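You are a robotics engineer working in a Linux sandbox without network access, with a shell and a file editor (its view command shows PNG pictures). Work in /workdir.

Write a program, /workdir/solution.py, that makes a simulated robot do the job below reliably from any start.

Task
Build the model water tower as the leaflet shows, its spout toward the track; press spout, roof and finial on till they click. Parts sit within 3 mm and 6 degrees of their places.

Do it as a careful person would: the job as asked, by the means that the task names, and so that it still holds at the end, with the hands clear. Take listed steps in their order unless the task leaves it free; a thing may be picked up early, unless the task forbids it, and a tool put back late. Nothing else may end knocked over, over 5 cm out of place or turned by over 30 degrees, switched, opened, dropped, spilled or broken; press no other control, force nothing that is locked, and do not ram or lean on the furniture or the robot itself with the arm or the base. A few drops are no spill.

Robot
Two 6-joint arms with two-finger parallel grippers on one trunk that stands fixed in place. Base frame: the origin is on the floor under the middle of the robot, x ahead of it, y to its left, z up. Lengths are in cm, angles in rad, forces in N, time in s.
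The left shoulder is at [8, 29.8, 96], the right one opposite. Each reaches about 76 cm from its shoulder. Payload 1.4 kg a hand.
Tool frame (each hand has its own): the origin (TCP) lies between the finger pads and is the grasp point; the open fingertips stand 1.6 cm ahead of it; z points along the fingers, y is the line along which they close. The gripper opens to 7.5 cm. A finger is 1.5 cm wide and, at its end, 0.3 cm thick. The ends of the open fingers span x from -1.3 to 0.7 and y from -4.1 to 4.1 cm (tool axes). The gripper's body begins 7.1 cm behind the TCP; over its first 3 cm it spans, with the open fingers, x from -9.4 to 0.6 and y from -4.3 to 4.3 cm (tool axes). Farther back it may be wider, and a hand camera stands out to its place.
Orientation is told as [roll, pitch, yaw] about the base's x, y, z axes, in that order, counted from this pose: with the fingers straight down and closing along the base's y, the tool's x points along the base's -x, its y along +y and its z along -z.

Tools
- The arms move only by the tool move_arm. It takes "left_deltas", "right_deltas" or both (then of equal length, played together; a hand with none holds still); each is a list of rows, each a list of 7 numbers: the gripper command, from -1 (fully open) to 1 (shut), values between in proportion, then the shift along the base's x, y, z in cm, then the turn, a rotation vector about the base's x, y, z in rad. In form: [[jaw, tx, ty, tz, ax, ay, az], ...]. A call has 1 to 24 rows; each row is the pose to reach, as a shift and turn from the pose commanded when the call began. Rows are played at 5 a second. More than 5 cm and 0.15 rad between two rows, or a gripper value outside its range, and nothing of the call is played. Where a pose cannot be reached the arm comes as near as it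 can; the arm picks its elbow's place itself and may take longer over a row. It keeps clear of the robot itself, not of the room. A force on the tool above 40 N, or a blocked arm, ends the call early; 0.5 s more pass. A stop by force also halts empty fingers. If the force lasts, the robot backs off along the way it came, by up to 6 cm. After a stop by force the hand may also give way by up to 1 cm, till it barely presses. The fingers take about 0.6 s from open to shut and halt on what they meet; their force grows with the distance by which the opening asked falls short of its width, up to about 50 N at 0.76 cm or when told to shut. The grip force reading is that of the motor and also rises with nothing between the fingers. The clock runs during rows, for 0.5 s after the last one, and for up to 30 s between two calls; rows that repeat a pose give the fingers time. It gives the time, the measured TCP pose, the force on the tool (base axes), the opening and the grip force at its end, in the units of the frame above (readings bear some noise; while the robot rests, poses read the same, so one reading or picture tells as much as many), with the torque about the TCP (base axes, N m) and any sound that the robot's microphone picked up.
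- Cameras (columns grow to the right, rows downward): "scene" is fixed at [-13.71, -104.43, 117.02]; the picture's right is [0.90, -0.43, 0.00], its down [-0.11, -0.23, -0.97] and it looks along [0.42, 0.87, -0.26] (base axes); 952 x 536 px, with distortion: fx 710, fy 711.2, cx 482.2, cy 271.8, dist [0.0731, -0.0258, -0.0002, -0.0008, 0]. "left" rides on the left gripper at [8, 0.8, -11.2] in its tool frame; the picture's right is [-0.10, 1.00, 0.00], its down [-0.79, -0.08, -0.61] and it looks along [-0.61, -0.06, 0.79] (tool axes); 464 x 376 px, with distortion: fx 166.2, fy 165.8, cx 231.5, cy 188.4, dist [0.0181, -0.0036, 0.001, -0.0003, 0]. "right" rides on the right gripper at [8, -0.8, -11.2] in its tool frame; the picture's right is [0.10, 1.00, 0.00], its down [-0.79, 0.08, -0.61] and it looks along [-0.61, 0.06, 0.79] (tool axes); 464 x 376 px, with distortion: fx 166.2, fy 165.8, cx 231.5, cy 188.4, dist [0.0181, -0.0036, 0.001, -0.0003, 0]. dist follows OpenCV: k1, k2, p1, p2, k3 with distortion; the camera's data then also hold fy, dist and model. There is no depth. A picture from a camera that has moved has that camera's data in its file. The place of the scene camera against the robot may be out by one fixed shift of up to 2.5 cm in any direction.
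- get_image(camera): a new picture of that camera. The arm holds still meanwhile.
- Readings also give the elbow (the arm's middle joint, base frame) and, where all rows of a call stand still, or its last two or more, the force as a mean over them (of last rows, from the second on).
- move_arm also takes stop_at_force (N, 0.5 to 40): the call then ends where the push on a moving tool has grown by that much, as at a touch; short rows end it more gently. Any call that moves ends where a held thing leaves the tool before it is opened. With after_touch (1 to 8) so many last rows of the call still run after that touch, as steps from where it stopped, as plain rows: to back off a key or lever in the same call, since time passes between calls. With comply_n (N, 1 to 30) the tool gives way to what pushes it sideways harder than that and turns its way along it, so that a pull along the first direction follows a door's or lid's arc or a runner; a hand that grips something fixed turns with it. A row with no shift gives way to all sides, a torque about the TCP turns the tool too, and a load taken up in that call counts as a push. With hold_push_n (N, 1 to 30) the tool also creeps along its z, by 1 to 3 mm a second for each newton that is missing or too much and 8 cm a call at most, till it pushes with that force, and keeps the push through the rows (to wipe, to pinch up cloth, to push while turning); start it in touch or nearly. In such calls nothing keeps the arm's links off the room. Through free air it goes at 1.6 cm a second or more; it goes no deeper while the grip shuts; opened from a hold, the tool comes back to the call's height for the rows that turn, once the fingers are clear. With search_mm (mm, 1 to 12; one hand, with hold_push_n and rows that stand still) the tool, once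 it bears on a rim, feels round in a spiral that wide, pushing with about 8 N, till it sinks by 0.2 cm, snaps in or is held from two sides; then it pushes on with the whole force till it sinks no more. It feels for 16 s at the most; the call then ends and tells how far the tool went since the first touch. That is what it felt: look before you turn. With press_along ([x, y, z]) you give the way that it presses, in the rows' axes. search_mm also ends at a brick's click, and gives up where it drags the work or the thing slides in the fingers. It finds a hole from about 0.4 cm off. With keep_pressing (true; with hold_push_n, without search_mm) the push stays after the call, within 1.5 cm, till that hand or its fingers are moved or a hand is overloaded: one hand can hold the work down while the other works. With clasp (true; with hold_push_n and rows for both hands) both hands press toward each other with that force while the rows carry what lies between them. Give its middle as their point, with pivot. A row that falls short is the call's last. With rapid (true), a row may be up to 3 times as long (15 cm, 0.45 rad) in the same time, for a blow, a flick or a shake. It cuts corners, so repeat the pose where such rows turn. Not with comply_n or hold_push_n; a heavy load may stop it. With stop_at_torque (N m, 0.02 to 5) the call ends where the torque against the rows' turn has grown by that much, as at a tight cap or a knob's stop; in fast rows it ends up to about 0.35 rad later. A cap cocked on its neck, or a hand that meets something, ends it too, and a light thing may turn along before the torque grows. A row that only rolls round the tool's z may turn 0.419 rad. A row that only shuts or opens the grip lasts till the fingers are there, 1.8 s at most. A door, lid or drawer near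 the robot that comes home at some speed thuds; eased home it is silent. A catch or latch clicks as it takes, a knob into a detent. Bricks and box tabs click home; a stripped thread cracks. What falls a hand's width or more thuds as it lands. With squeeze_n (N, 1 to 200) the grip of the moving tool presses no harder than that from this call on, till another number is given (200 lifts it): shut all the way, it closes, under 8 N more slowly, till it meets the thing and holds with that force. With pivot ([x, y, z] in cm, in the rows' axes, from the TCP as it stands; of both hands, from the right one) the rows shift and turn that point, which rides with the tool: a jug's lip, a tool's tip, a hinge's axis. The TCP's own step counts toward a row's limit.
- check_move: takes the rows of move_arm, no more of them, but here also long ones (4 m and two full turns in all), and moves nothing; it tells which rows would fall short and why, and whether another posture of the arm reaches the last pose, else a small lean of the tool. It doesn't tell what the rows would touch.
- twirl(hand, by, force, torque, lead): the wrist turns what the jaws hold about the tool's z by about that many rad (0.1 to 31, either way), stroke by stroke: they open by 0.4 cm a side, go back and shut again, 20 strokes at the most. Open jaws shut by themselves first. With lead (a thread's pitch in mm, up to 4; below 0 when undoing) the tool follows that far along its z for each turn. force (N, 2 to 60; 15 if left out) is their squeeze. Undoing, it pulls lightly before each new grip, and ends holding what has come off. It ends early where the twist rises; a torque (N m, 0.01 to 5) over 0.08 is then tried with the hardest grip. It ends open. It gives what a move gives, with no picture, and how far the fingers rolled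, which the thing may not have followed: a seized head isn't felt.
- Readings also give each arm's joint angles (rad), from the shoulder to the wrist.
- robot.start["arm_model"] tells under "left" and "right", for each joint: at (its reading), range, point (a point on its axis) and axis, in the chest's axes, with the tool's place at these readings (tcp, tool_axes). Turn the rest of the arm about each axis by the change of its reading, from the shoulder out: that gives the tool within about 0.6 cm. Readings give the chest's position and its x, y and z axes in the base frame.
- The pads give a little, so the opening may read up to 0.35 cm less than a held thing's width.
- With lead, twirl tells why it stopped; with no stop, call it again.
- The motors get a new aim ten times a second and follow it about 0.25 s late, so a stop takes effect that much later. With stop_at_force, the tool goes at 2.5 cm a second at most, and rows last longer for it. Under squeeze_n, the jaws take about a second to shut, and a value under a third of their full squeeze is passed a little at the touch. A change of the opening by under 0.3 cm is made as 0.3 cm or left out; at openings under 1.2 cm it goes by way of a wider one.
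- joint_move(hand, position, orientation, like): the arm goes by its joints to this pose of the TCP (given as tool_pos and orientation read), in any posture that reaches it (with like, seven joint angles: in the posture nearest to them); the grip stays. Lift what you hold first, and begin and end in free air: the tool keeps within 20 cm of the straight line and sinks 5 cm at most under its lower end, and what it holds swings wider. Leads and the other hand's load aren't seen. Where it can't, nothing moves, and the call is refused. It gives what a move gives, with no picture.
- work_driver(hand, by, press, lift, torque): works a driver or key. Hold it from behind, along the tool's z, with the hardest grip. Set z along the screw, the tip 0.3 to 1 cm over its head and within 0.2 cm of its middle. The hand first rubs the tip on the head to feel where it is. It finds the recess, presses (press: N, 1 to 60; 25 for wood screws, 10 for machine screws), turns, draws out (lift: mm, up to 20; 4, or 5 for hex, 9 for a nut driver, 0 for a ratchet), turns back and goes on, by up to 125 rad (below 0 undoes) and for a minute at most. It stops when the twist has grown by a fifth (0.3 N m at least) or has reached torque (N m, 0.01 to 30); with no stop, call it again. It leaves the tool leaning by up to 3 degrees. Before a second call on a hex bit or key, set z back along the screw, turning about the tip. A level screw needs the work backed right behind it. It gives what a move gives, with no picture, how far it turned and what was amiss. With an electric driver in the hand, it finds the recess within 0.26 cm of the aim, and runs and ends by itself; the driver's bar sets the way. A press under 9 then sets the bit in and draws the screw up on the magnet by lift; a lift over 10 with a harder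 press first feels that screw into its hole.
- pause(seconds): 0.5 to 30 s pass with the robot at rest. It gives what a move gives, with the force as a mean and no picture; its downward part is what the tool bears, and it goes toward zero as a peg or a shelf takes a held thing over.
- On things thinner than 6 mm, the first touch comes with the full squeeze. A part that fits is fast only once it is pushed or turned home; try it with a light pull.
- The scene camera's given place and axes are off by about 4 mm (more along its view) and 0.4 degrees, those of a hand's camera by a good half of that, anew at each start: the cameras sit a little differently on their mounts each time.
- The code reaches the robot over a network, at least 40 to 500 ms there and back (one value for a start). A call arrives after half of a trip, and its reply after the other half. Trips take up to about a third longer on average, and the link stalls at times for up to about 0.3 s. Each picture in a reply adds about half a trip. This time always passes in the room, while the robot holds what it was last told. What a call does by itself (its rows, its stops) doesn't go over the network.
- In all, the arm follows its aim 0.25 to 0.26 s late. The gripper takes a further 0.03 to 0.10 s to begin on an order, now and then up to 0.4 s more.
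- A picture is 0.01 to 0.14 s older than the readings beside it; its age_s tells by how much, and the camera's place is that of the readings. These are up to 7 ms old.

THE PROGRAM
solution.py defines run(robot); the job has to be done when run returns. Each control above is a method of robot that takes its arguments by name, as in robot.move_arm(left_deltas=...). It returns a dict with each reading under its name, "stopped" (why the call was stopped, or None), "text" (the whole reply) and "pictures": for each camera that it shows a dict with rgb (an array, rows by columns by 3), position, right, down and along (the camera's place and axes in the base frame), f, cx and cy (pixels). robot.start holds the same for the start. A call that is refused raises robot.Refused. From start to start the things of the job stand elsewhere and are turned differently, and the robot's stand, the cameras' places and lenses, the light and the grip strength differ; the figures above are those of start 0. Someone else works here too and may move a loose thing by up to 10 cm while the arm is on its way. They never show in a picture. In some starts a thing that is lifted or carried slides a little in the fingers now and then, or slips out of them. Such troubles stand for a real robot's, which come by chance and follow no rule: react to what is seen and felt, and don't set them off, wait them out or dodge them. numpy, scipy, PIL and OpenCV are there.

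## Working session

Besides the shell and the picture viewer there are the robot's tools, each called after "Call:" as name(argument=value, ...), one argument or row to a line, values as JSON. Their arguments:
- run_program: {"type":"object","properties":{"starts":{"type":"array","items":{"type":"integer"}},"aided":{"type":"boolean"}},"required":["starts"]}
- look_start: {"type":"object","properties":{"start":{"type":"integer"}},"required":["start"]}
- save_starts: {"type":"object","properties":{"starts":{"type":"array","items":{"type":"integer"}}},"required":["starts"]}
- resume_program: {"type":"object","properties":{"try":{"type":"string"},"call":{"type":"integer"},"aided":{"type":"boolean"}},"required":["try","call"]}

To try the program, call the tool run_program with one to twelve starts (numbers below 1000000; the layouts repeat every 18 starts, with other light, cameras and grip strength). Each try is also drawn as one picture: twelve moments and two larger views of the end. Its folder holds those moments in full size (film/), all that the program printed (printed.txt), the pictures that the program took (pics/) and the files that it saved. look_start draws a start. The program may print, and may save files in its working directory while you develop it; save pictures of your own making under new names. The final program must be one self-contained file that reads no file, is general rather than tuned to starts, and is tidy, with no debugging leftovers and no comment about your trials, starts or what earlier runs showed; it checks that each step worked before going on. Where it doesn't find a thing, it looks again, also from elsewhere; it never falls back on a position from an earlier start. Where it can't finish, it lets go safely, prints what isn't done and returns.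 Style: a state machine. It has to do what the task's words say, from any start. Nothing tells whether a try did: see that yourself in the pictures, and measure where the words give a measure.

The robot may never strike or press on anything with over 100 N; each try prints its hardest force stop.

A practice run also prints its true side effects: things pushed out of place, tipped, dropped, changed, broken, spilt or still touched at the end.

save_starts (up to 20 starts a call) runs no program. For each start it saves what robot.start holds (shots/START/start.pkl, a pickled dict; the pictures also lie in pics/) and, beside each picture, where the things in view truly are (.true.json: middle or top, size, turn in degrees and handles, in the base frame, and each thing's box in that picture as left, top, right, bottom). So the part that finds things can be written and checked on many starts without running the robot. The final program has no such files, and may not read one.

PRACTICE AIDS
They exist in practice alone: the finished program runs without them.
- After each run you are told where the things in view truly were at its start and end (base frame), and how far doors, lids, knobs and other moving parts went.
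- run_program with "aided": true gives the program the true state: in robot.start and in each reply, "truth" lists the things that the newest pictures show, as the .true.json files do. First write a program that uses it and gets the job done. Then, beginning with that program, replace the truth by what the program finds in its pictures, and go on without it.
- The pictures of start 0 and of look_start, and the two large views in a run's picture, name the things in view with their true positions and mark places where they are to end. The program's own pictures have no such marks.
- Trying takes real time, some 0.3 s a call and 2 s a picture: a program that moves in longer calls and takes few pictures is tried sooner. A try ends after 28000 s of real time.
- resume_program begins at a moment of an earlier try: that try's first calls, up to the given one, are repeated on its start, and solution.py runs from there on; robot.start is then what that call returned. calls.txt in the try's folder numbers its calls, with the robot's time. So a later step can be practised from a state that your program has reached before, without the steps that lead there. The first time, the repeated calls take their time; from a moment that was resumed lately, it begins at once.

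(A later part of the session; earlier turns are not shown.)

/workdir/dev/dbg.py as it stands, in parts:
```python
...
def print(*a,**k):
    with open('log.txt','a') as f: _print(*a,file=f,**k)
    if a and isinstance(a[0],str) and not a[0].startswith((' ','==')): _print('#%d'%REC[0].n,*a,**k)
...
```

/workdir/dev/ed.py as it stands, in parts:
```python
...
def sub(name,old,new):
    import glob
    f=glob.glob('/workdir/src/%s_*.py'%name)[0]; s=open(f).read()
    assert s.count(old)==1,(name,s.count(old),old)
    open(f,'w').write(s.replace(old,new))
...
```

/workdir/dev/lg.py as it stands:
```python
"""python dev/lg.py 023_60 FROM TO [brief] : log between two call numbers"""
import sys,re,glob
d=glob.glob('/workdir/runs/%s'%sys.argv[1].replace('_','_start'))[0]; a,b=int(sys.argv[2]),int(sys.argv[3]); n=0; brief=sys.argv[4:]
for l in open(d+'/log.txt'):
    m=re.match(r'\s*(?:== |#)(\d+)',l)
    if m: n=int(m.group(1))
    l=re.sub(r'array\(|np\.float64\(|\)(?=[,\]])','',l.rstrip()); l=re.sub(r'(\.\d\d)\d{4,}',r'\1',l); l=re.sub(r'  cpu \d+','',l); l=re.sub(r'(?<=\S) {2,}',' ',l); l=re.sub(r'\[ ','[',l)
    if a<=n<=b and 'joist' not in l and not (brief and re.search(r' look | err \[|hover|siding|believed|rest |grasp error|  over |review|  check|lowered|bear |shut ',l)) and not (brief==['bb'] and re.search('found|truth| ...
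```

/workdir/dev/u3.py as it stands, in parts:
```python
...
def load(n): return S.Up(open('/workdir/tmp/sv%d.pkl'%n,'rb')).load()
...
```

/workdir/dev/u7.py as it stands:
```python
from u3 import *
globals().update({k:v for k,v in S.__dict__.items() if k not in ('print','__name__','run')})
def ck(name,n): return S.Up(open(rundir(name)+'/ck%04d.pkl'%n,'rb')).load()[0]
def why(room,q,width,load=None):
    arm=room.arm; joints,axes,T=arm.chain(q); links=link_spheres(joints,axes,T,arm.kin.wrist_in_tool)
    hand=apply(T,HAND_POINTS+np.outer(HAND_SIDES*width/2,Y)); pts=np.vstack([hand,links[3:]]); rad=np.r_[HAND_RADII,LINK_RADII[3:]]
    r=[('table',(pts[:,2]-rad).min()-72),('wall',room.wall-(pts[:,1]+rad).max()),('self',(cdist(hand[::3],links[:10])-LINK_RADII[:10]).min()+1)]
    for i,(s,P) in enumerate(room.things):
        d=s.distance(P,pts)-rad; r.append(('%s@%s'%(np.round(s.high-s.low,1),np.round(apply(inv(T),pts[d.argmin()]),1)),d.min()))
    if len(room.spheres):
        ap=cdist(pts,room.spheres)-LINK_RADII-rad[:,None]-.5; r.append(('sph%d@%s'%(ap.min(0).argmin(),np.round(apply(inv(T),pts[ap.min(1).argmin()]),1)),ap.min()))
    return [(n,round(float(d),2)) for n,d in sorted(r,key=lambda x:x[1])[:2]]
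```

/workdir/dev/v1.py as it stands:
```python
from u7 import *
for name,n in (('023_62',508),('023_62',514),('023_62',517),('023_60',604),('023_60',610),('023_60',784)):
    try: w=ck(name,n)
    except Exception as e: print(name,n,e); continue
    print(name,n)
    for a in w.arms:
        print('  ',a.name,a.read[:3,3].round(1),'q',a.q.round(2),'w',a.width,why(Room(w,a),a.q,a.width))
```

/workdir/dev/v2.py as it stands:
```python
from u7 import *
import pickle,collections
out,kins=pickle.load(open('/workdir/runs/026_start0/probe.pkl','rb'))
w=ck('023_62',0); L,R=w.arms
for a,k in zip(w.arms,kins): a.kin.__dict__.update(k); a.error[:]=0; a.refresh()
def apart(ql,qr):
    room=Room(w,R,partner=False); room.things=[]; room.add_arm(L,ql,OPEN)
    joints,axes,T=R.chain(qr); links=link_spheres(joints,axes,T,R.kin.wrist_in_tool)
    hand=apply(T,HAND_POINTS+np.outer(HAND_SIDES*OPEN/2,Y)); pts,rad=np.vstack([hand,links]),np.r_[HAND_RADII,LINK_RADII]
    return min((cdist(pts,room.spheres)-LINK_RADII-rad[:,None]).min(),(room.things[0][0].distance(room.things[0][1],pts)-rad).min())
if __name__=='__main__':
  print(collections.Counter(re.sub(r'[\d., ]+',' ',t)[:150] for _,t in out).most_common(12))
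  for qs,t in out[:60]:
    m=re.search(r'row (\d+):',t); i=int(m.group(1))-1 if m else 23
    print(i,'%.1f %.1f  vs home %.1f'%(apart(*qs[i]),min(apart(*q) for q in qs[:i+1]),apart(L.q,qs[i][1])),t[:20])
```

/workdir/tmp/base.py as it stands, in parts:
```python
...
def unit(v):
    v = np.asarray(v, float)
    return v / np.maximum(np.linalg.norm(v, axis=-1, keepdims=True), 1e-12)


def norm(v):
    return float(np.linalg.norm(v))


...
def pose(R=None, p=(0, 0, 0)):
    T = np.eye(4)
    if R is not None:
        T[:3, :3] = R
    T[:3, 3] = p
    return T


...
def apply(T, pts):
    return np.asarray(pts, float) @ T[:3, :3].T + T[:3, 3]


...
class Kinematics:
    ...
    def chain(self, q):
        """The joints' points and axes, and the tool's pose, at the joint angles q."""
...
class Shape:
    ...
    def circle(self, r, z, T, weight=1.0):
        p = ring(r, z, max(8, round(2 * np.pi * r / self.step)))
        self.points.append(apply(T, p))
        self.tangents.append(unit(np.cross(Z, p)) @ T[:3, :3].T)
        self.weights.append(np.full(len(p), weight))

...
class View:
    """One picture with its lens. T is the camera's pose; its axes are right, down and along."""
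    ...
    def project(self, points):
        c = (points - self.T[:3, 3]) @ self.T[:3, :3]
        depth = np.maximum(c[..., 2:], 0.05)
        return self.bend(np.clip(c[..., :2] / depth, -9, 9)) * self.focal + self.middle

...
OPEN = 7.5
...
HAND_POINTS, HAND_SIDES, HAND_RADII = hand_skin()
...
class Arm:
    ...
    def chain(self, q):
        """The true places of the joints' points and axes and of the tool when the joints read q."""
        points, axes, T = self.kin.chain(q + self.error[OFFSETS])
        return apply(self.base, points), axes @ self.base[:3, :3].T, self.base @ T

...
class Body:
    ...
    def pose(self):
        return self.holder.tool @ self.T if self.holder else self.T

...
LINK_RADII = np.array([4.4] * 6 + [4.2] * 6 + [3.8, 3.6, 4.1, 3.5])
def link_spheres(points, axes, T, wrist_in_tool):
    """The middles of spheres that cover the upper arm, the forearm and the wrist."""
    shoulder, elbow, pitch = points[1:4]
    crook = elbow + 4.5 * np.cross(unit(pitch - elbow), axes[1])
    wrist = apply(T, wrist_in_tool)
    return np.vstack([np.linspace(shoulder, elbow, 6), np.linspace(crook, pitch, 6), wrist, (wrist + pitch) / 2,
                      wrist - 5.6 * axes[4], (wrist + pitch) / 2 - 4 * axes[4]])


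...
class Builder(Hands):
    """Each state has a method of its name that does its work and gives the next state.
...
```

```bash
cd /workdir/dev && export OMP_NUM_THREADS=1 && sed -i 's/026_start0/027_start0/' v2.py && sed -i '/^H=np.array/d;/^out=\[(\[(H/d' v5.py && python v5.py
```

```text
[('every row is in reach', 1149), ('right hand would fall short: row (row : the arm would meet the other arm; short by cm and rad; another posture', 595), ('left hand would fall short: row (row : the arm would meet the other arm; short by cm and rad; another posture ', 39), ("right hand would fall short: row (row : the arm would meet the robot's body; short by cm and rad; another post", 6), ('right hand would fall short: row (row : the arm would meet the other arm; short by cm and rad; no clear postur', 4), ("left hand would fall short: row (row : the arm would meet the robot's body; short by cm and rad; no clear post", 2)]
595 1744 [-3.5 -1.4 -0.8 -0.1  1.3  2.7  4.7  6.5]
[-4.3 -1.6 -1.2 -0.9 -0.6 -0.3 -0.1  3.8]
('palm', 'w5') 81 [-3.  -1.2 -0.6 -0.1  1.3]
('palm', 'palm') 63 [-0.8 -0.4 -0.2  1.8  4.6]
('fore', 'palm') 57 [-1.3 -0.5  0.   1.2  7.6]
('palm', 'wrist') 55 [-1.9 -1.1 -0.1  2.7  5.7]
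('palm', 'tip') 40 [-0.5 -0.3 -0.1  0.3  4.1]
('cam', 'palm') 33 [-1.1 -0.6 -0.1  2.1  5.3]
('cam', 'w5') 31 [-2.8 -1.7 -1.  -0.5  0.9]
('cam', 'fore') 27 [-1.1 -0.5 -0.1  0.5  3.7]
('fore', 'w5') 26 [-1.3  0.1  0.7  1.8  5.1]
('cam', 'wrist') 23 [-2.9 -1.6 -0.7  2.2  4.9]
('barrel', 'palm') 23 [-1.  -0.7 -0.4  1.5  4.8]
('tip', 'wrist') 21 [-0.5  0.1  2.5  6.1  6.7]
('tip', 'w5') 11 [-2.9 -0.1  0.7  0.8  1.3]
('fore', 'fore') 11 [-1.2  0.6  1.1  4.2  5.3]
('fore', 'tip') 11 [0.7 1.2 1.3 1.3 5.5]
('cam', 'cam') 10 [-0.7 -0.5 -0.3  0.8  5.7]
('cam', 'tip') 7 [-0.5 -0.4  1.2  2.5  3.4]
('barrel', 'cam') 6 [-0.5 -0.4  0.   3.1  4.3]
('barrel', 'tip') 6 [-0.4  0.7  1.1  1.8  5.5]
('cam', 'm4') 6 [-3.3 -2.8 -2.4 -1.3 -0.8]
('barrel', 'fore') 5 [1.2 1.5 2.2 4.3 4.3]
('fore', 'up') 5 [1.3 1.9 2.1 2.9 3. ]
('up', 'w5') 5 [-0.3  0.1  0.2  0.7  1.9]
('mid', 'palm') 4 [-0.5 -0.2 -0.   0.6  2.5]
('m4', 'palm') 4 [-1.8 -1.3 -0.6  0.2  0.7]
('w5', 'w5') 3 [-3.5 -3.2 -2.9 -2.7 -2.4]
('barrel', 'wrist') 3 [2.9 3.4 3.8 4.1 4.4]
('palm', 'up') 2 [0.7 1.8 2.8 3.8 4.8]
('tip', 'tip') 2 [-0.   0.   0.   0.1  0.1]
('m4', 'tip') 2 [-0.5 -0.4 -0.3 -0.3 -0.2]
('cam', 'mid') 2 [-0.6 -0.6 -0.6 -0.6 -0.5]
('m4', 'up') 2 [-0.8 -0.7 -0.7 -0.7 -0.7]
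('fore', 'wrist') 2 [0.1 0.4 0.7 1.  1.3]
('mid', 'w5') 1 [1.3 1.3 1.3 1.3 1.3]
('w5', 'wrist') 1 [0.6 0.6 0.6 0.6 0.6]
('barrel', 'barrel') 1 [5.1 5.1 5.1 5.1 5.1]
('up', 'wrist') 1 [5.8 5.8 5.8 5.8 5.8]
('barrel', 'w5') 1 [-0.4 -0.4 -0.4 -0.4 -0.4]
('barrel', 'mid') 1 [5.5 5.5 5.5 5.5 5.5]
```

```bash
cd /workdir/dev && export OMP_NUM_THREADS=1 && cat > v6.py <<'E'
from v2 import *
def frames(arm,q):
    p,a,T=arm.chain(q); wr=apply(T,arm.kin.wrist_in_tool)
    def fr(o,x,y): x=unit(x); z=unit(np.cross(x,y)); return pose(np.column_stack([x,np.cross(z,x),z]),o)
    return np.array([fr(p[1],p[2]-p[1],a[1]),fr(p[2],p[3]-p[2],a[1]),fr(p[3],wr-p[3],a[1]),fr(wr,T[:3,2],wr-p[3]),T])
hp=(HAND_POINTS+np.outer(HAND_SIDES*OPEN/2,Y))[::2]; rad=np.r_[HAND_RADII[::2],LINK_RADII]
def pts(arm,q):
    j,ax,T=arm.chain(q); return np.vstack([apply(T,hp),link_spheres(j,ax,T,arm.kin.wrist_in_tool)])
B=[];OK=[]
for qs,t in out:
    m=re.search(r'^right hand would fall short: row \d+.*?row (\d+): the arm would meet the other',t)
    if m and int(m.group(1))>3:
        i=int(m.group(1))-1; q=qs[i]; P=[pts(a,x) for a,x in zip(w.arms,q)]; d=(cdist(*P)-rad-rad[:,None]).min()
        B.append((d,P,[frames(a,x) for a,x in zip(w.arms,q)],q))
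far=[b for b in B if b[0]>2.2]; near=[b for b in B if b[0]<0.5]; print(len(B),len(far))
g=np.mgrid[-14:14.1:2,-14:14.1:2,-14:14.1:2].reshape(3,-1).T
for f,c in ((1,[26,0,0]),(1,[12,0,0]),(2,[3,0,0]),(3,[3,0,0]),(4,[0,0,-10])):
    G=g+c
    def dist(b): return np.minimum(*[(cdist(apply(b[2][k][f],G),b[1][1-k])-rad).min(1) for k in (0,1)])
    Df=np.array([dist(b) for b in far]); Dn=np.array([dist(b) for b in near[:120]])
    r=np.percentile(Dn,8,axis=0); sc=(Df<r+0.7).mean(0)
    print(f,[(G[i].tolist(),round(r[i],1),round(sc[i],2)) for i in np.argsort(-sc)[:4]])
for b in sorted(far,key=lambda b:-b[0])[:14]: print('%.1f'%b[0],b[3][0].round(2),b[3][1].round(2))
E
python v6.py
```

```text
595 90
1 [([40.0, -4.0, 4.0], np.float64(0.7), np.float64(0.46)), ([40.0, -4.0, 6.0], np.float64(0.9), np.float64(0.46)), ([38.0, -4.0, 6.0], np.float64(1.1), np.float64(0.44)), ([40.0, -2.0, 4.0], np.float64(1.1), np.float64(0.43))]
1 [([16.0, 14.0, -14.0], np.float64(5.6), np.float64(0.37)), ([14.0, 14.0, -14.0], np.float64(7.1), np.float64(0.36)), ([12.0, 14.0, -14.0], np.float64(8.2), np.float64(0.34)), ([12.0, 14.0, -10.0], np.float64(6.6), np.float64(0.32))]
2 [([7.0, -2.0, 8.0], np.float64(1.6), np.float64(0.54)), ([7.0, -2.0, 10.0], np.float64(0.8), np.float64(0.54)), ([7.0, -4.0, 12.0], np.float64(0.5), np.float64(0.52)), ([1.0, -2.0, 14.0], np.float64(1.3), np.float64(0.5))]
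3 [([-1.0, 2.0, -12.0], np.float64(1.6), np.float64(0.64)), ([-3.0, 0.0, -12.0], np.float64(1.5), np.float64(0.63)), ([-1.0, 2.0, -10.0], np.float64(1.6), np.float64(0.63)), ([-1.0, 0.0, -8.0], np.float64(2.4), np.float64(0.62))]
4 [([-10.0, 10.0, -20.0], np.float64(1.4), np.float64(0.38)), ([-10.0, 12.0, -20.0], np.float64(1.3), np.float64(0.37)), ([-10.0, 10.0, -22.0], np.float64(1.7), np.float64(0.36)), ([-10.0, 8.0, -20.0], np.float64(1.8), np.float64(0.34))]
7.3 [ 1.05  0.32  1.57  1.16  2.31 -0.07] [ 0.48  0.81  1.4   0.41  0.77 -1.06]
6.1 [ 0.79  0.94  1.41  0.    2.11 -1.41] [ 0.32  0.61  0.94  1.27  1.28 -1.  ]
6.1 [ 0.77  1.    1.42 -0.25  2.7  -1.8 ] [0.1  0.61 1.17 1.31 0.88 1.77]
6.0 [0.72 0.66 1.78 0.35 2.64 0.07] [ 0.25  0.45  1.52  0.56  0.32 -0.89]
5.7 [ 0.83  1.26  0.81  1.29  2.55 -0.83] [-0.03  1.02  1.18  1.41  0.62  0.65]
5.6 [1.27 0.56 1.71 0.42 2.51 0.12] [ 0.54  0.88  0.96  0.65  1.05 -0.4 ]
5.5 [ 0.83  0.75  1.77 -0.07  2.81  0.09] [0.12 0.38 1.64 1.01 0.77 0.37]
5.5 [0.82 0.81 1.37 1.29 2.55 0.31] [0.13 0.7  1.62 0.9  0.27 0.75]
5.5 [0.4  0.78 1.2  1.4  1.46 0.97] [0.42 0.71 1.17 0.61 1.01 1.22]
5.3 [ 0.77  0.9   1.63 -0.62  2.74  1.11] [0.36 0.48 1.32 0.74 1.91 0.9 ]
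5.3 [ 0.72  0.33  1.73  0.77  1.17 -1.32] [0.4  0.8  0.8  0.94 1.18 0.97]
5.3 [ 0.78  0.59  1.24  1.42  1.61 -0.34] [ 0.49  0.71  1.35  0.83  1.65 -1.3 ]
5.2 [ 0.74  0.41  1.55  1.12  1.79 -0.38] [0.42 0.25 1.68 0.54 1.94 1.8 ]
5.1 [ 0.9   0.96  1.09  1.41  2.15 -1.6 ] [0.01 0.78 1.61 1.2  0.41 1.16]
```

```bash
cd /workdir/dev && export OMP_NUM_THREADS=1 && cat > v7.py <<'E'
from u7 import *
import pickle,json
st=pickle.load(open('/workdir/shots/0/start.pkl','rb'))
class Rb: start=st
w=Builder(Rb()); v=View(st['pictures']['scene']); im=cv2.resize(st['pictures']['scene']['rgb'][...,::-1],None,fx=2,fy=2,interpolation=cv2.INTER_CUBIC)
for a in w.arms:
    p,ax,T=a.chain(a.q); print(ax[4],p[4]-apply(T,a.kin.wrist_in_tool))
    for c,r in zip(link_spheres(p,ax,T,a.kin.wrist_in_tool),LINK_RADII):
        uv=v.project(c[None])[0]*2; cv2.circle(im,tuple(int(x) for x in uv),int(2*r*v.focal[0]/norm(c-v.T[:3,3])),(0,255,0),1,cv2.LINE_AA)
cv2.imwrite('/workdir/m.png',im[200:1000,500:1500])
E
python v7.py
```

```text
[ 0.995 -0.102  0.006] [ 3.929 -0.405  0.022]
[-0.924  0.381 -0.005] [ 3.65  -1.508  0.018]
```

View /workdir/m.png

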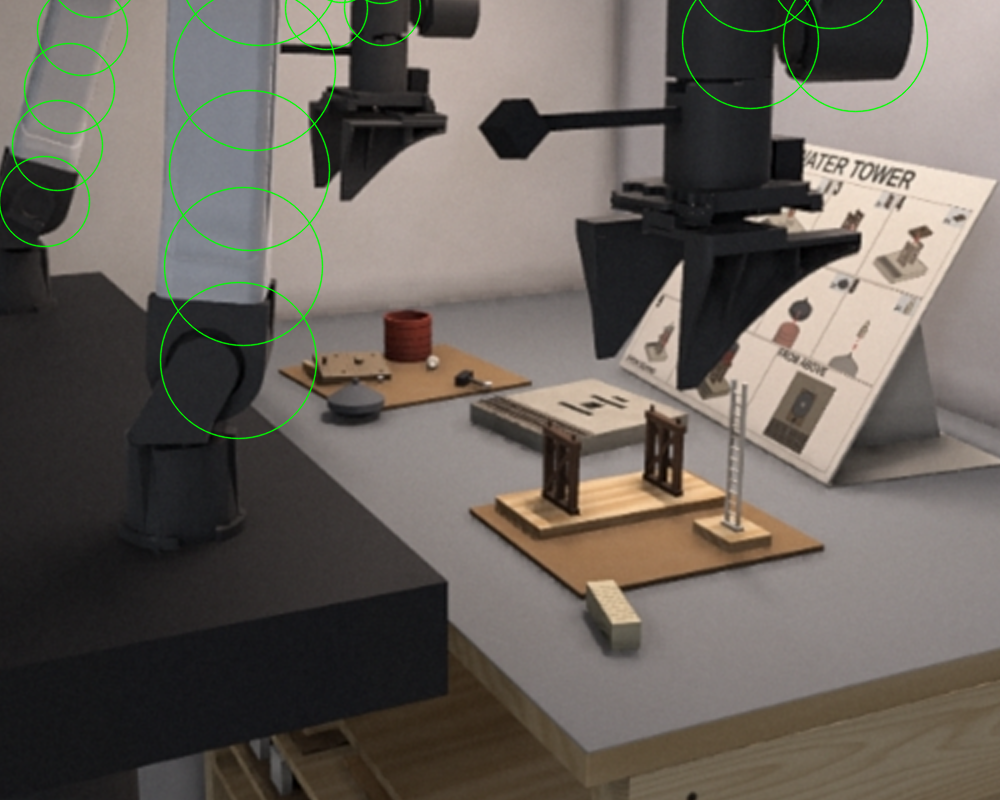

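```bash
cd /workdir/dev && export OMP_NUM_THREADS=1 && cat ed.py && python - <<'E'
from ed import *
sub('f','''    wrist = apply(T, wrist_in_tool)
    return np.vstack([np.linspace(shoulder, elbow, 6), np.linspace(crook, pitch, 6), wrist, (wrist + pitch) / 2,
                      wrist - 5.6 * axes[4], (wrist + pitch) / 2 - 4 * axes[4]])''','''    wrist = apply(T, wrist_in_tool)
    motor = unit(points[4] - wrist)
    return np.vstack([np.linspace(shoulder, elbow, 6), np.linspace(crook, pitch, 6), wrist, (wrist + pitch) / 2,
                      wrist + 5.6 * motor, (wrist + pitch) / 2 + 4 * motor])''')
E
python - <<'E'
from u7 import *
w=ck('023_62',0)
for a in w.arms: print(a.kin.axes, a.kin.limits.T)
E
python v5.py | head -24; python v1.py
```

```text
"""tiny editing helper"""
def sub(name,old,new):
    import glob
    f=glob.glob('/workdir/src/%s_*.py'%name)[0]; s=open(f).read()
    assert s.count(old)==1,(name,s.count(old),old)
    open(f,'w').write(s.replace(old,new))
def cut(name,a,b,new):
    import glob
    f=glob.glob('/workdir/src/%s_*.py'%name)[0]; s=open(f).read()
    assert s.count(a)==1,(name,s.count(a),a)
    i=s.index(a); j=s.index(b,i) if b else len(s)
    open(f,'w').write(s[:i]+new+s[j:])
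[[ 0.     0.    -1.   ]
 [ 0.543  0.84   0.   ]
 [ 0.543  0.84   0.   ]
 [ 0.543  0.84   0.   ]
 [ 0.84  -0.543  0.008]
 [-0.005  0.008  1.   ]] [[-2.583 -1.536  0.035 -1.536  0.035 -2.059]
 [ 3.019  2.059  3.054  1.536  3.107  2.059]]
[[ 0.     0.     1.   ]
 [-0.549  0.836  0.   ]
 [-0.549  0.836  0.   ]
 [-0.549  0.836  0.   ]
 [-0.836 -0.549 -0.003]
 [ 0.004 -0.001 -1.   ]] [[-2.583 -1.536  0.035 -1.536  0.035 -2.059]
 [ 3.019  2.059  3.054  1.536  3.107  2.059]]
[('every row is in reach', 1149), ('right hand would fall short: row (row : the arm would meet the other arm; short by cm and rad; another posture', 595), ('left hand would fall short: row (row : the arm would meet the other arm; short by cm and rad; another posture ', 39), ("right hand would fall short: row (row : the arm would meet the robot's body; short by cm and rad; another post", 6), ('right hand would fall short: row (row : the arm would meet the other arm; short by cm and rad; no clear postur', 4), ("left hand would fall short: row (row : the arm would meet the robot's body; short by cm and rad; no clear post", 2)]
595 1744 [-2.9 -1.5 -1.  -0.4  0.2  0.9  1.6  4.3]
[-3.  -1.6 -1.1 -0.9 -0.6 -0.3 -0.1  3.5]
('palm', 'w5') 144 [-2.2 -0.9 -0.5 -0.1  1.3]
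('cam', 'w5') 63 [-2.9 -1.7 -1.2 -0.6  1.5]
('fore', 'palm') 45 [-1.3 -0.6 -0.   0.3  3.7]
('fore', 'w5') 37 [-1.1  0.1  0.7  1.3  4.3]
('tip', 'w5') 36 [-0.9 -0.3  0.5  0.9  1.6]
('palm', 'palm') 35 [-0.8 -0.5 -0.4 -0.2  0.6]
('palm', 'wrist') 26 [-1.9 -1.7 -1.1 -0.9 -0.5]
('cam', 'palm') 20 [-1.1 -0.8 -0.5 -0.1  1.1]
('cam', 'fore') 19 [-1.1 -0.5 -0.4  0.1  0.5]
('palm', 'tip') 17 [-0.5 -0.3 -0.2  0.1  0.2]
('m4', 'palm') 14 [-1.8 -1.2 -0.7 -0.2  0.7]
('cam', 'm4') 14 [-2.7 -2.  -1.3 -0.5  0.4]
('barrel', 'palm') 13 [-1.  -0.8 -0.7 -0.6  1.4]
('w5', 'w5') 12 [-0.5 -0.4  0.2  0.5  1.1]
('up', 'w5') 10 [-0.3  0.2  1.   1.7  2.2]
('w5', 'wrist') 10 [-0.1  0.   0.1  0.5  0.8]
('barrel', 'w5') 10 [-0.4 -0.3 -0.2  0.5  1.1]
('cam', 'wrist') 10 [-2.9 -2.1 -1.8 -1.2  0.9]
('m4', 'up') 9 [-0.8 -0.   1.2  1.5  1.8]
('cam', 'cam') 6 [-0.7 -0.5 -0.3 -0.2  1.1]
('fore', 'tip') 6 [0.7 1.2 1.3 1.3 1.3]
023_62 508
   left [44.   1.8 91.7] q [ 1.    0.9   1.31  0.99  2.68 -1.34] w 1.16 [('[19.3 13.9 21.5]@[ -5.4   5.5 -16.6]', -0.83), ('[5.9 5.9 3.5]@[-1.5 -0.6  0.4]', 1.41)]
   right [ 39.  -16.7  96.9] q [0.01 0.51 1.49 1.37 0.92 0.96] w 7.5 [('sph14@[ 0.6 -3.8  1.5]', -0.24), ('[19.3  8.8 21.5]@[0.6 3.8 1.5]', 5.41)]
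023_62 514
   left [42.4  0.7 96.1] q [ 1.04  0.87  1.18  1.24  2.67 -1.25] w 1.16 [('sph5@[ -2.2   4.7 -18.3]', 1.81), ('[19.3 13.9 21.5]@[ 0.7  4.4 -4.7]', 1.94)]
   right [50.3 -2.3 87.8] q [0.25 1.22 0.73 1.18 0.6  1.06] w 7.5 [('sph15@[ 15.7 -17.5 -23.7]', 1.81), ('[19.3  8.8 21.5]@[  9.9  -1.6 -10.6]', 1.81)]
023_62 517
   left [42.4  0.7 96.2] q [ 1.04  0.87  1.18  1.24  2.67 -1.25] w 1.16 [('sph5@[ -2.2   4.7 -18.3]', 1.83), ('[19.3 13.9 21.5]@[ 0.7  4.4 -4.7]', 1.99)]
   right [50.3 -2.4 87.8] q [0.25 1.22 0.73 1.18 0.6  1.06] w 7.5 [('sph15@[ 15.6 -17.5 -23.7]', 1.83), ('[19.3  8.8 21.5]@[  9.9  -1.6 -10.6]', 1.86)]
023_60 604
   left [42.7 20.2 91.1] q [ 0.61  0.61  1.57  1.04  2.31 -0.59] w 2.88 [('[1.3 1.3 2.4]@[-9.3  1.7 -4.6]', 0.85), ('[19.3 13.9 21.5]@[ -8.9   3.3 -16.6]', 1.77)]
   right [48.5 -0.2 96.8] q [ 0.38  0.63  1.29  0.87  0.54 -1.89] w 7.48 [('sph14@[-6.3 -3.9 -3.5]', 1.88), ('[19.3  9.3 21.5]@[-9.3  4.  -4.6]', 5.34)]
023_60 610
   left [42.8 19.8 98.9] q [ 0.59  0.55  1.29  1.34  2.25 -0.48] w 2.88 [('[19.3 13.9 21.5]@[ -9.3   2.8 -16.6]', 0.4), ('self', 6.28)]
   right [48.5 -0.1 96.8] q [ 0.38  0.63  1.29  0.87  0.54 -1.89] w 7.48 [('sph14@[-9.3 -6.7 -4.6]', 0.29), ('[19.3  9.3 21.5]@[-7.6 -5.6 -3.9]', 5.8)]
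023_60 784
   left [32.1 33.4 90.7] q [-0.14  0.22  1.88  1.1   1.64  0.34] w 7.45 [('self', 7.28), ('[38.5 84.  11.5]@[0.6 3.7 1.5]', 11.41)]
   right [ 29.6 -30.8  99.9] q [-0.02 -0.03  1.77  1.34  1.59 -0.04] w 7.48 [('self', 5.77), ('[38.5 84.  11.5]@[0.6 3.7 1.5]', 16.15)]
```

```bash
cd /workdir/dev && export OMP_NUM_THREADS=1 && python - <<'E'
s=open('v6.py').read(); s=s[:s.index("far=[b")]
exec(s)
n=len(hp)
for d,P,F,q in sorted(B,key=lambda b:-b[0])[:22]:
    M=cdist(*P)-rad-rad[:,None]; i,k=np.unravel_index(M.argmin(),M.shape)
    print('%.1f'%d,i-n if i>=n else hp[i].round(0),k-n if k>=n else hp[k].round(0),q[0].round(1),q[1].round(1))
E
cd ..; python dev/lg.py 023_60 770 790
```

```text
3.7 7 14 [0.4 0.8 1.  0.6 1.3 0.7] [ 1.1  0.3  1.5  0.9  1.9 -0.6]
3.5 10 [-1. -4.  2.] [ 0.4  0.9  1.7 -0.9  1.1  1.2] [ 0.8  0.5  1.1  1.   1.  -0.6]
3.5 14 7 [ 1.1  0.4  1.5  0.9  1.9 -1.6] [ 0.3  0.9  1.7 -1.   0.4 -1.2]
3.4 14 8 [ 1.1  0.3  1.6  1.2  2.3 -0.1] [ 0.5  0.8  1.4  0.4  0.8 -1.1]
3.1 8 14 [ 0.5  0.8  1.1  0.7  1.8 -0.4] [ 1.   0.3  1.5  1.   2.  -0.4]
2.9 14 5 [ 1.2  0.4  1.5  1.2  2.1 -0.9] [ 0.5  1.2  1.7 -1.4  1.3  1.9]
2.5 15 8 [ 1.1  0.7  1.   1.4  2.  -0.4] [ 0.3  0.6  1.1  0.8  1.1 -1.5]
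2.5 8 14 [ 0.4  0.7  1.1  1.   1.5 -1.8] [ 1.   0.4  1.3  1.   1.8 -0.8]
2.5 [-9. -7. -5.] 7 [1.  0.1 1.7 0.6 1.7 0.4] [0.4 0.9 1.4 1.2 0.7 1.6]
2.4 9 [-3. -7. -5.] [ 0.3  0.8  1.7 -0.1  0.4 -0.6] [ 1.1  0.4  1.5  0.7  2.  -1.7]
2.2 11 [ 10.   2. -13.] [ 0.8  1.   1.2  1.2  2.6 -1.3] [0.3 0.7 1.3 0.2 0.5 0.9]
2.0 [-9.  7. -5.] 7 [ 0.8  0.4  1.4  0.9  1.4 -1.5] [0.4 1.2 0.7 1.  0.8 0.5]
2.0 5 14 [0.6 0.9 0.9 1.3 2.3 1.9] [1.1 0.5 1.7 1.  2.7 1.6]
1.9 6 14 [0.5 1.1 1.3 1.2 0.3 1.7] [1.1 0.3 1.6 0.9 2.4 0.1]
1.9 15 [ 10.  -2. -13.] [0.8 1.2 0.7 1.4 2.6 0.1] [0.2 1.  1.3 0.1 0.5 1.6]
1.7 [ 10.  -2. -13.] [ 0.  7. -4.] [0.4 1.4 0.7 0.8 0.3 1.2] [0.7 0.5 1.5 0.9 1.8 1.9]
1.7 [ 10.  -2. -13.] [-8. -7. -4.] [ 1.3  1.2  1.1  1.3  2.7 -1.5] [1.  0.3 1.8 0.8 2.5 1.9]
1.6 14 4 [ 1.1  0.7  1.5  0.4  2.8 -1.4] [0.3 0.9 0.9 0.9 1.8 0.6]
1.5 15 4 [ 1.1  0.7  1.6  0.5  2.3 -1. ] [ 0.5  1.   0.8  0.8  1.2 -0.3]
1.4 15 5 [ 1.2  0.8  1.1  1.2  2.2 -0. ] [ 0.4  0.7  1.2  0.4  0.9 -0.7]
1.4 10 [ 10.  -2. -13.] [ 1.1  1.2  1.1  1.3  2.7 -0.7] [0.3 0.1 2.  0.5 1.1 0.7]
1.3 15 11 [0.8 0.2 1.8 1.2 2.2 1.6] [ 0.8  0.6  1.2  0.5  1.8 -1.3]
   #771 look l foo[0.48/253] tan[0.88/83 s12]
   #774 look l foo[0.73/212]
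      believed (1, 'frost casing', [46.992, 10.062, 76.621], [0.009, -0.014, 1. ], '0.37/20! 0.37/16!')
      found 10 frost casing [44.814 10.4 90.798] [-0.996 0.082 0.034] 0.51/21 0.61/23
      found 9 frost casing [45.54 12.628 91.036] [0.605 -0.772 -0.197] 0.36/44! 0.72/25
inspect: the frost casing has moved
== 774 RECOVER frost casing
== 775 CHOOSE frost casing
      truth [47.7 10.5 76.7] (169.0, 0) est [50.087 5.776 82.977] -166 178
== 775 INSPECT frost casing
   #778 look l foo[0.83/180] tan[0.84/53]
         ('tank rack', 1, 6.7, 52, 0.84, 0.84, 0.49, 'TAKEN')
   #781 look l foo[0.66/176] tre[0.75/50]
      believed (-40, 'frost casing', [50.102, 5.82 , 82.981], [-0.003, 0.025, -1. ], '0.23/40! 0.14/36!')
      NOT found -6 frost casing [50.858 10.554 83.789] [-0.002 0.275 0.961] 0.45/30 0.37/19!
      NOT found -9 frost casing [52.069 10.473 77.624] [-0.026 -0.113 -0.993] 0.22/26! 0.75/6
inspect: the frost casing is not where it was
== 781 RECOVER frost casing
== 782 SURVEY frost casing
survey: the left arm fell short
== 784 RECOVER frost casing
== 784 CHOOSE frost casing
choose: the frost casing is not where it was
== 784 RECOVER frost casing
== 784 SURVEY frost casing
      review footing 0.47/254 0.65/126 0.55/133 0.61/215
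      review trestle rack 0.66/242 0.51/242 0.68/214 0.62/130
      review tank rack 0.82/113 0.72/171 0.86/27 0.67/145
      review leaflet 0.62/103 0.84/46 0.65/53 0.40/19!
      review platform 0.57/70 0.39/69! 0.57/36 0.66/64
      review bent 0.53/16 0.34/43! 0.44/20 0.57/32
      review bent 0.51/16 0.50/18 0.49/14 0.45/52
      review tank 0.50/37 0.60/47 0.59/12 0.70/41
      review roof 0.72/71 0.62/55 0.00/0! 0.79/49
      review spout 0.45/37 0.55/42 0.00/0! 0.00/0!
      review finial 0.83/23 0.00/0! 0.51/23 0.51/23
      NOT found 21 ladder [63.897 5.124 72.748] [-0.02 -0.995 -0.093] 0.74/21 0.52/32 0.75/13
      NOT found 13 ladder [63.384 6.21 73.226] [-0.116 0.971 0.21 ] 0.57/18 0.44/35 0.61/12
      found 8 frost casing [46.873 10.046 76.618] [0.006 0.002 1. ] 0.42/8 0.73/11 0.72/8 0.20/14!
      found 6 frost casing [64.063 2.827 76.8 ] [0.056 0.287 0.956] 0.17/31! 0.40/33! 0.47/20
```

```bash
cd /workdir && grep -n -A1 -B0 "not where\|out of date\|has moved" runs/023_start55/printed.txt runs/023_start64/printed.txt runs/023_start62/printed.txt runs/023_start69/printed.txt | grep -v "^--" | cut -c1-120 | head -40; grep -h "TRUE MOVE" runs/023_start55/log.txt | head -20
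```

```text
runs/023_start55/printed.txt:1:#316 take: the plan for the left hand is out of date
runs/023_start55/printed.txt:2:#333 take: the spout is not where it was
runs/023_start55/printed.txt:3:#367 take: the spout is not where it was
runs/023_start55/printed.txt:4:#401 take: the spout is not where it was
runs/023_start55/printed.txt-5-#739 the water tower is built
runs/023_start64/printed.txt:1:#216 fit: the plan for the left hand is out of date
runs/023_start64/printed.txt:2:#234 fit: the bent is not where it was
runs/023_start64/printed.txt:3:#618 take: the finial is not where it was
runs/023_start64/printed.txt:4:#636 choose: the frost casing is not where it was
runs/023_start64/printed.txt:5:#654 choose: the frost casing is not where it was
runs/023_start64/printed.txt:6:#672 choose: the frost casing is not where it was
runs/023_start64/printed.txt:7:#690 choose: the frost casing is not where it was
runs/023_start64/printed.txt:8:#708 choose: the frost casing is not where it was
runs/023_start64/printed.txt:9:#726 choose: the frost casing is not where it was
runs/023_start64/printed.txt:10:#787 fit: the plan for the left hand is out of date
runs/023_start64/printed.txt-11-#958 the water tower is built
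runs/023_start62/printed.txt:1:#243 take: the spout is not where it was
runs/023_start62/printed.txt-2-#508 fit: the right arm fell short
runs/023_start69/printed.txt:1:#287 take: the plan for the right hand is out of date
runs/023_start69/printed.txt:2:#304 take: the plan for the right hand is out of date
runs/023_start69/printed.txt:3:#324 take: the plan for the left hand is out of date
runs/023_start69/printed.txt:4:#1319 take: the plan for the right hand is out of date
runs/023_start69/printed.txt:5:#1366 take: the plan for the right hand is out of date
runs/023_start69/printed.txt-6-#1718 examine: no hand can get a close look at the ladder
   #456 TRUE MOVE platform [47.   6.3 81. ] [46.8  6.4 81.4] 76.0 10
```

```bash
cd /workdir && python dev/lg.py 023_55 300 372 | grep -v "review [^s]" | cut -c1-190
```

```text
== 302 CHOOSE spout
      truth [31.6 -11. 72.6] (-170.0, 90) est [31.176 -11.744 72.482] 73 90
== 302 INSPECT spout
   #306 look r tre[0.70/168] foo[0.96/29]
   #309 look r tre[0.73/217] foo[0.85/50]
      believed (55, 'spout', [31.181, -11.741, 72.519], [-0.458, 0.889, -0.02 ], '0.67/62 0.58/62')
      found 55 spout [31.181 -11.741 72.519] [-0.458 0.889 -0.02 ] 0.67/62 0.58/62
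      found 4 spout [30.334 -10.687 73.449] [-0.008 -0.12 0.993] 0.32/64! 0.20/55!
      rest spout [-0. 0. 0.056 0.018 0.008 0. ] 1.37
== 309 PLAN spout
      truth [31.6 -11. 72.6] (-170.0, 90) est [31.183 -11.73 72.563] 120 91
   plan [('left', [31.9, -9.7, 73.9], [0.15, -0.28, -0.95], 1.15, 2.15, ('left', [49.9, 6.2, 84. ], [-0.23, -0.92, -0.31], 1.15, 2.15] 7.16
== 309 TAKE spout
   #312 look l tre[0.75/152] foo[0.54/98] spout[0.60/49]
         spout err [-0.01 -0.04 -0.03] y-246 t90
   #314 look l tre[0.74/147] foo[0.67/83] spout[0.59/46]
         spout err [-0.02 -0.05 -0.02] y-246 t90
   #316 look l tre[0.72/138] foo[0.72/68] spout[0.53/49 s15]
         ('spout', 1, 13.6, 45, 0.18, 0.53, 0.59, 'TAKEN') spout err [-0.24 0.2 0.19] y-225 t90
take: the plan for the left hand is out of date
== 316 RECOVER spout
== 319 CHOOSE spout
      truth [31.7 -11.1 72.6] (-167.0, 90) est [30.895 -11.613 72.381] 174 100
== 319 INSPECT spout
   #322 look r tre[0.74/134] foo[0.75/100]
   #325 look r tre[0.80/41] foo[0.80/94]
      believed (24, 'spout', [30.952, -11.674, 72.308], [-0.487, 0.862, -0.141], '0.37/54! 0.43/62')
      found 64 spout [31.165 -11.837 72.617] [-0.535 0.845 -0.011] 0.62/62 0.62/63
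      found 37 spout [32.544 -11.024 74.184] [-0.542 0.84 -0.018] 0.41/64 0.41/60
      rest spout [-0. -0. -0.042 0.024 -0.018 -0. ] 2.42
== 325 PLAN spout
      truth [31.7 -11.1 72.6] (-167.0, 90) est [31.156 -11.819 72.58 ] 45 90
   plan [('left', [31.7, -9.8, 73.9], [0.15, -0.27, -0.95], 1.15, 2.15, ('left', [49.9, 6.2, 84. ], [-0.23, -0.92, -0.31], 1.15, 2.15] 7.24
== 325 TAKE spout
   #329 look l tre[0.74/142] foo[0.60/104] spout[0.63/49]
         spout err [-0.06 -0.03 0.01] y-243 t90
   #331 look l tre[0.73/136] foo[0.61/89] spout[0.59/47]
         spout err [-0.06 -0.03 0. ] y-243 t90
   #333 look l tre[0.72/133] foo[0.71/75] spout[!0.25/46]
         spout err [-0.06 0.07 0.3 ] y-222 t90
take: the spout is not where it was
== 333 RECOVER spout
== 336 SURVEY spout
      review spout 0.00/0! 0.69/33 0.64/50 0.00/0!
== 354 CHOOSE spout
      truth [31.8 -11.1 72.6] (-165.0, 90) est [31.162 -11.832 72.594] 76 90
== 354 INSPECT spout
   #356 look r tre[0.65/126] foo[0.67/163]
   #359 look r tre[0.72/86] foo[0.71/131]
      believed (58, 'spout', [31.162, -11.832, 72.595], [-0.53 , 0.848, -0.014], '0.64/60 0.57/63')
      found 58 spout [31.162 -11.832 72.595] [-0.53 0.848 -0.014] 0.64/60 0.57/63
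      found 10 spout [30.737 -12.759 73.687] [0.131 0.088 0.988] 0.38/58! 0.24/59!
      rest spout [-0. 0. -0.02 0.017 0. 0. ] 1.14
== 359 PLAN spout
      truth [31.8 -11.1 72.6] (-165.0, 90) est [31.162 -11.832 72.589] 89 91
   plan [('left', [31.7, -9.8, 73.9], [0.16, -0.27, -0.95], 1.15, 2.15, ('left', [49.9, 6.2, 84. ], [-0.23, -0.92, -0.31], 1.15, 2.15] 7.28
== 359 TAKE spout
   #363 look l tre[0.75/141] foo[0.59/106] spout[0.62/48]
         ('spout', 1, 3.7, 48, 0.56, 0.62, 0.15, 'TAKEN') spout err [-0.01 -0.12 -0.1 ] y-241 t90
   #365 look l tre[0.71/136] foo[0.64/92] spout[0.53/48]
         spout err [0.01 -0.13 -0.12] y-241 t90
   #367 look l tre[0.70/129] foo[0.74/79] spout[!0.23/46]
         spout err [0.01 -0.13 0.18] y-220 t90
take: the spout is not where it was
== 367 RECOVER spout
== 370 SURVEY spout
      review spout 0.00/0! 0.67/38 0.00/0! 0.61/58
```

```bash
cd /workdir && python dev/lg.py 023_62 230 275 | grep -v "review [^s]" | grep -v "found\|believed\|rest" | cut -c1-170; echo; python dev/lg.py 023_69 272 345 | grep -v "review [^s]" | grep -v "found\|believed\|rest" | cut -c1-200
```

```text
   #232 look l tan[0.66/111 s18] foo[0.64/83]
   #235 look l tan[0.71/86]
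== 235 PLAN spout
      truth [25.4 34.8 72.6] (-96.0, 90) est [24.87 34.554 72.577] 118 90
   plan [('left', [24.6, 35.9, 74. ], [-0.02, 0.1 , -1. ], 3.0, 4.0, ('left', [28.1, 0. , 74. ], [-0.09, -0.05, -0.99], 3.0, 4.7, ('right', [28.8, -1.5, 73.9], [-0.2 , 0.
== 235 TAKE spout
   #239 look l tan[0.82/87] foo[0.77/36] spout[0.61/52]
         spout err [-0.01 0.24 -0. ] y-28 t90
   #241 look l tan[0.87/81] foo[0.77/55] spout[!0.36/56]
         spout err [-0.01 0.24 -0. ] y-28 t90
   #243 look l tan[0.82/88] foo[0.77/72] spout[!0.30/59]
         spout err [-0.01 0.25 -0. ] y-28 t90
take: the spout is not where it was
== 243 RECOVER spout
== 246 SURVEY spout
      review spout 0.00/0! 0.57/45 0.00/0! 0.59/56
== 264 CHOOSE spout
      truth [25.4 34.8 72.6] (-96.0, 90) est [24.937 34.482 72.593] 115 90
== 264 CHECK platform
  check [0.013 -0.026 0.008 0.001 -0.002 0.003] lean 0.09
   #267 look l foo[0.81/137] tan[0.88/32] atform[0.66/148] bent[0.63/11] bent[0.53/57]
         ('bent', 1, 2.5, 10, 0.43, 0.63, 0.15, 'TAKEN') atform err [-0.08 -0.05 0.01] y0 t0
  check [0.042 0.013 0.004 -0. -0.001 0.003] lean 0.02
   #270 look l foo[0.78/138] atform[0.69/134] bent[0.43/107] bent[0.64/61]
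         ('bent', 1, 4.9, 59, 0.55, 0.64, 0.11, 'TAKEN') atform err [-0.07 -0.05 0.02] y0 t0
  check [-0.041 0.022 0.108 -0.001 -0.001 0.003] lean 0.04
== 270 CHOOSE platform
      truth [46.1 2.3 81. ] (-68.0, 0) est [45.557 1.702 81.017] -68 0
== 270 INSPECT spout
   #273 look l tan[0.64/80]

   #272 look r foo[0.66/237] atform[0.65/117] bent[0.44/91] bent[0.70/47]
         atform err [0.03 0.02 0. ] y0 t0
  check [-0.018 -0.047 0.07 -0.005 -0.004 -0.001] lean 0.00
== 272 CHOOSE platform
      truth [60. -1.1 81. ] (-10.0, 0) est [59.299 -0.797 80.973] -10 0
== 272 INSPECT spout
   #274 look l tan[0.81/110] foo[0.56/151 s16]
   #276 look l tan[0.88/60] foo[0.65/137]
== 276 PLAN spout
      truth [44.9 15.8 73.2] (1.0, 90) est [44.039 15.914 73.125] 137 89
   plan [('right', [43.2, 13.7, 74.3], [-0.2 , 0.54, -0.82], 1.15, 2.84, ('right', [37.8, -3.2, 75.4], [0.4 , 0.7 , -0.59], 1.15, 2.15, ('right', [38. , -2. , 74.7], [0.64, -0.37, -0.67], 1.15, 2.84, 
== 276 TAKE spout
   #281 look r tan[0.74/143] foo[0.67/76] spout[0.61/56]
         spout err [-0.08 -0.04 -0.04] y11 t90
   #283 look r tan[0.81/134] foo[0.80/100] spout[0.62/59]
         spout err [-0.08 -0.04 -0.04] y11 t90
   #285 look r tan[0.83/117] foo[0.88/85] spout[0.52/56]
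         spout err [-0.08 -0.04 -0.04] y11 t90
  grasp error [0.146 0.027 -0.108 -0. -0.003 0.001]
   #287 look r tan[0.82/115] foo[0.88/83] spout[0.55/51]
         ('spout', 1, 9.3, 51, 0.42, 0.55, 0.19, 'TAKEN') spout err [-0.1 -0.12 0.01] y33 t90
take: the plan for the right hand is out of date
== 287 RECOVER spout
== 290 CHOOSE spout
      truth [44.9 15.9 73.2] (3.0, 90) est [44.048 15.928 73.088] 35 87
== 290 INSPECT spout
   #294 look l tan[0.78/111] foo[0.60/206 s10]
         ('footing', 1, 21.3, 205, 0.53, 0.6, 0.49, 'TAKEN')
   #296 look l tan[0.89/59] foo[0.70/136]
== 296 PLAN spout
      truth [44.9 15.9 73.2] (3.0, 90) est [44.143 16.008 73.117] -176 90
   plan [('right', [43.4, 13.7, 74.3], [-0.21, 0.55, -0.81], 1.15, 2.15, ('right', [37.8, -3.3, 75.4], [0.4 , 0.7 , -0.59], 1.15, 2.15, ('right', [38. , -2. , 74.7], [0.64, -0.37, -0.67], 1.15, 2.84, 
== 296 TAKE spout
   #300 look r tan[0.76/147] foo[0.71/76] spout[0.61/55]
         ('footing', 1, 6.2, 82, 0.63, 0.71, 0.39, 'TAKEN') spout err [-0.11 0. -0.06] y13 t90
   #302 look r tan[0.80/138] foo[0.81/94] spout[0.61/59]
         spout err [-0.08 -0.01 -0.06] y13 t90
   #304 look r tan[0.84/118] foo[0.91/75] spout[0.63/58 s11]
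         ('spout', 1, 4.5, 58, 0.52, 0.63, 0.51, 'TAKEN') spout err [-0.21 -0.11 -0.14] y33 t90
take: the plan for the right hand is out of date
== 304 RECOVER spout
== 307 CHOOSE spout
      truth [44.9 16. 73.2] (5.0, 90) est [44.002 16.007 73.038] 25 90
== 307 INSPECT spout
   #311 look l tan[0.76/111] foo[0.59/205]
         ('footing', 1, 16.9, 204, 0.55, 0.59, 0.42, 'TAKEN')
   #313 look l tan[0.88/61] foo[0.69/134]
== 313 PLAN spout
      truth [44.9 16. 73.2] (5.0, 90) est [44.115 16.079 73.146] -156 90
   plan [('left', [43.2, 14.3, 74.5], [-0.07, 0.2 , -0.98], 1.15, 2.15, ('left', [38.5, 23.1, 74.6], [-0. , -0.21, -0.98], 1.15, 2.15, ('left', [38.5, 23.6, 74.3], [-0. , -0.59, -0.81], 1.15, 2.15, ('
== 313 TAKE spout
   #316 look l tan[0.85/78 s12] foo[0.87/40] spout[0.44/56]
         spout err [0.23 -0.19 -0.05] y15 t90
   #318 look l tan[0.85/71] foo[0.90/44] spout[0.50/59]
         spout err [0.22 -0.2 -0.04] y15 t90
   #320 look l tan[0.89/64] foo[0.83/57] spout[0.49/63]
         spout err [0.22 -0.21 -0.04] y15 t90
  grasp error [0.099 0.185 -0.066 0. 0. 0.003]
   #322 look l tan[0.89/63] foo[0.82/56] spout[0.51/52]
         ('spout', 1, 8.6, 62, 0.31, 0.51, 0.56, 'TAKEN') spout err [0.25 -0.39 -0.25] y35 t90
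  grasp error [0.427 -0.165 -0.117 -0.016 0.137 0.027]
   #324 look l tan[0.85/60] foo[0.81/89] spout[0.48/60]
         spout err [0.18 -0.34 -0.08] y35 t90
take: the plan for the left hand is out of date
== 324 RECOVER spout
== 327 CHOOSE spout
      truth [45. 16.1 73.2] (4.0, 90) est [44.223 15.969 73.02 ] 2 93
== 327 INSPECT spout
   #329 look l tan[0.81/111] foo[0.63/145]
   #331 look l tan[0.91/61] foo[0.68/134]
== 331 PLAN spout
      truth [45. 16.1 73.2] (4.0, 90) est [44.195 16.223 73.144] -172 90
   plan [('left', [43.3, 14.4, 74.5], [-0.06, 0.19, -0.98], 1.15, 2.15, ('left', [38.5, 23.1, 74.6], [-0. , -0.21, -0.98], 1.15, 2.15, ('left', [38.5, 23.6, 74.3], [-0. , -0.59, -0.81], 1.15, 2.15, ('
== 331 TAKE spout
   #334 look l tan[0.86/78] foo[0.89/39] spout[0.52/56]
         spout err [0.15 -0.17 -0.06] y14 t90
   #336 look l tan[0.86/74] foo[0.87/46] spout[0.53/59]
         spout err [0.15 -0.18 -0.06] y14 t90
   #338 look l tan[0.88/63] foo[0.84/52] spout[0.46/62]
         spout err [0.15 -0.17 0.04] y34 t90
  grasp error [-0.014 0.072 -0.003 0.001 0.007 0.003]
  shut 1.05 1.15 [1.2 0. -1.4]
   #342 look l tan[0.83/82] foo[0.87/44] spout[0.67/58]
         spout err [0.17 -0.2 -0.13] y-115 t90
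== 342 PLAN spout
   plan [('left', [43.2, 14.4, 76.8], [-0.06, 0.2 , -0.98], 1.05, None, ('left', [38.5, 23.1, 74.6], [0. , -0.2 , -0.98], 1.05, 2.05, ('left', [38.5, 23.6, 74.3], [-0. , -0.59, -0.81], 1.15, 2.15, ('l
== 342 SET_DOWN spout
```

```bash
cd /workdir && python - <<'E'
import cv2,numpy as np
ims=[cv2.imread('runs/023_start%s/o/%04d.jpg'%p) for p in (('69',283),('69',285),('69',287),('55',314),('55',316),('62',243))]
cv2.imwrite('m.png',np.vstack([np.hstack(ims[i:i+2]) for i in (0,2,4)]))
E
```

```text
(no output)
```

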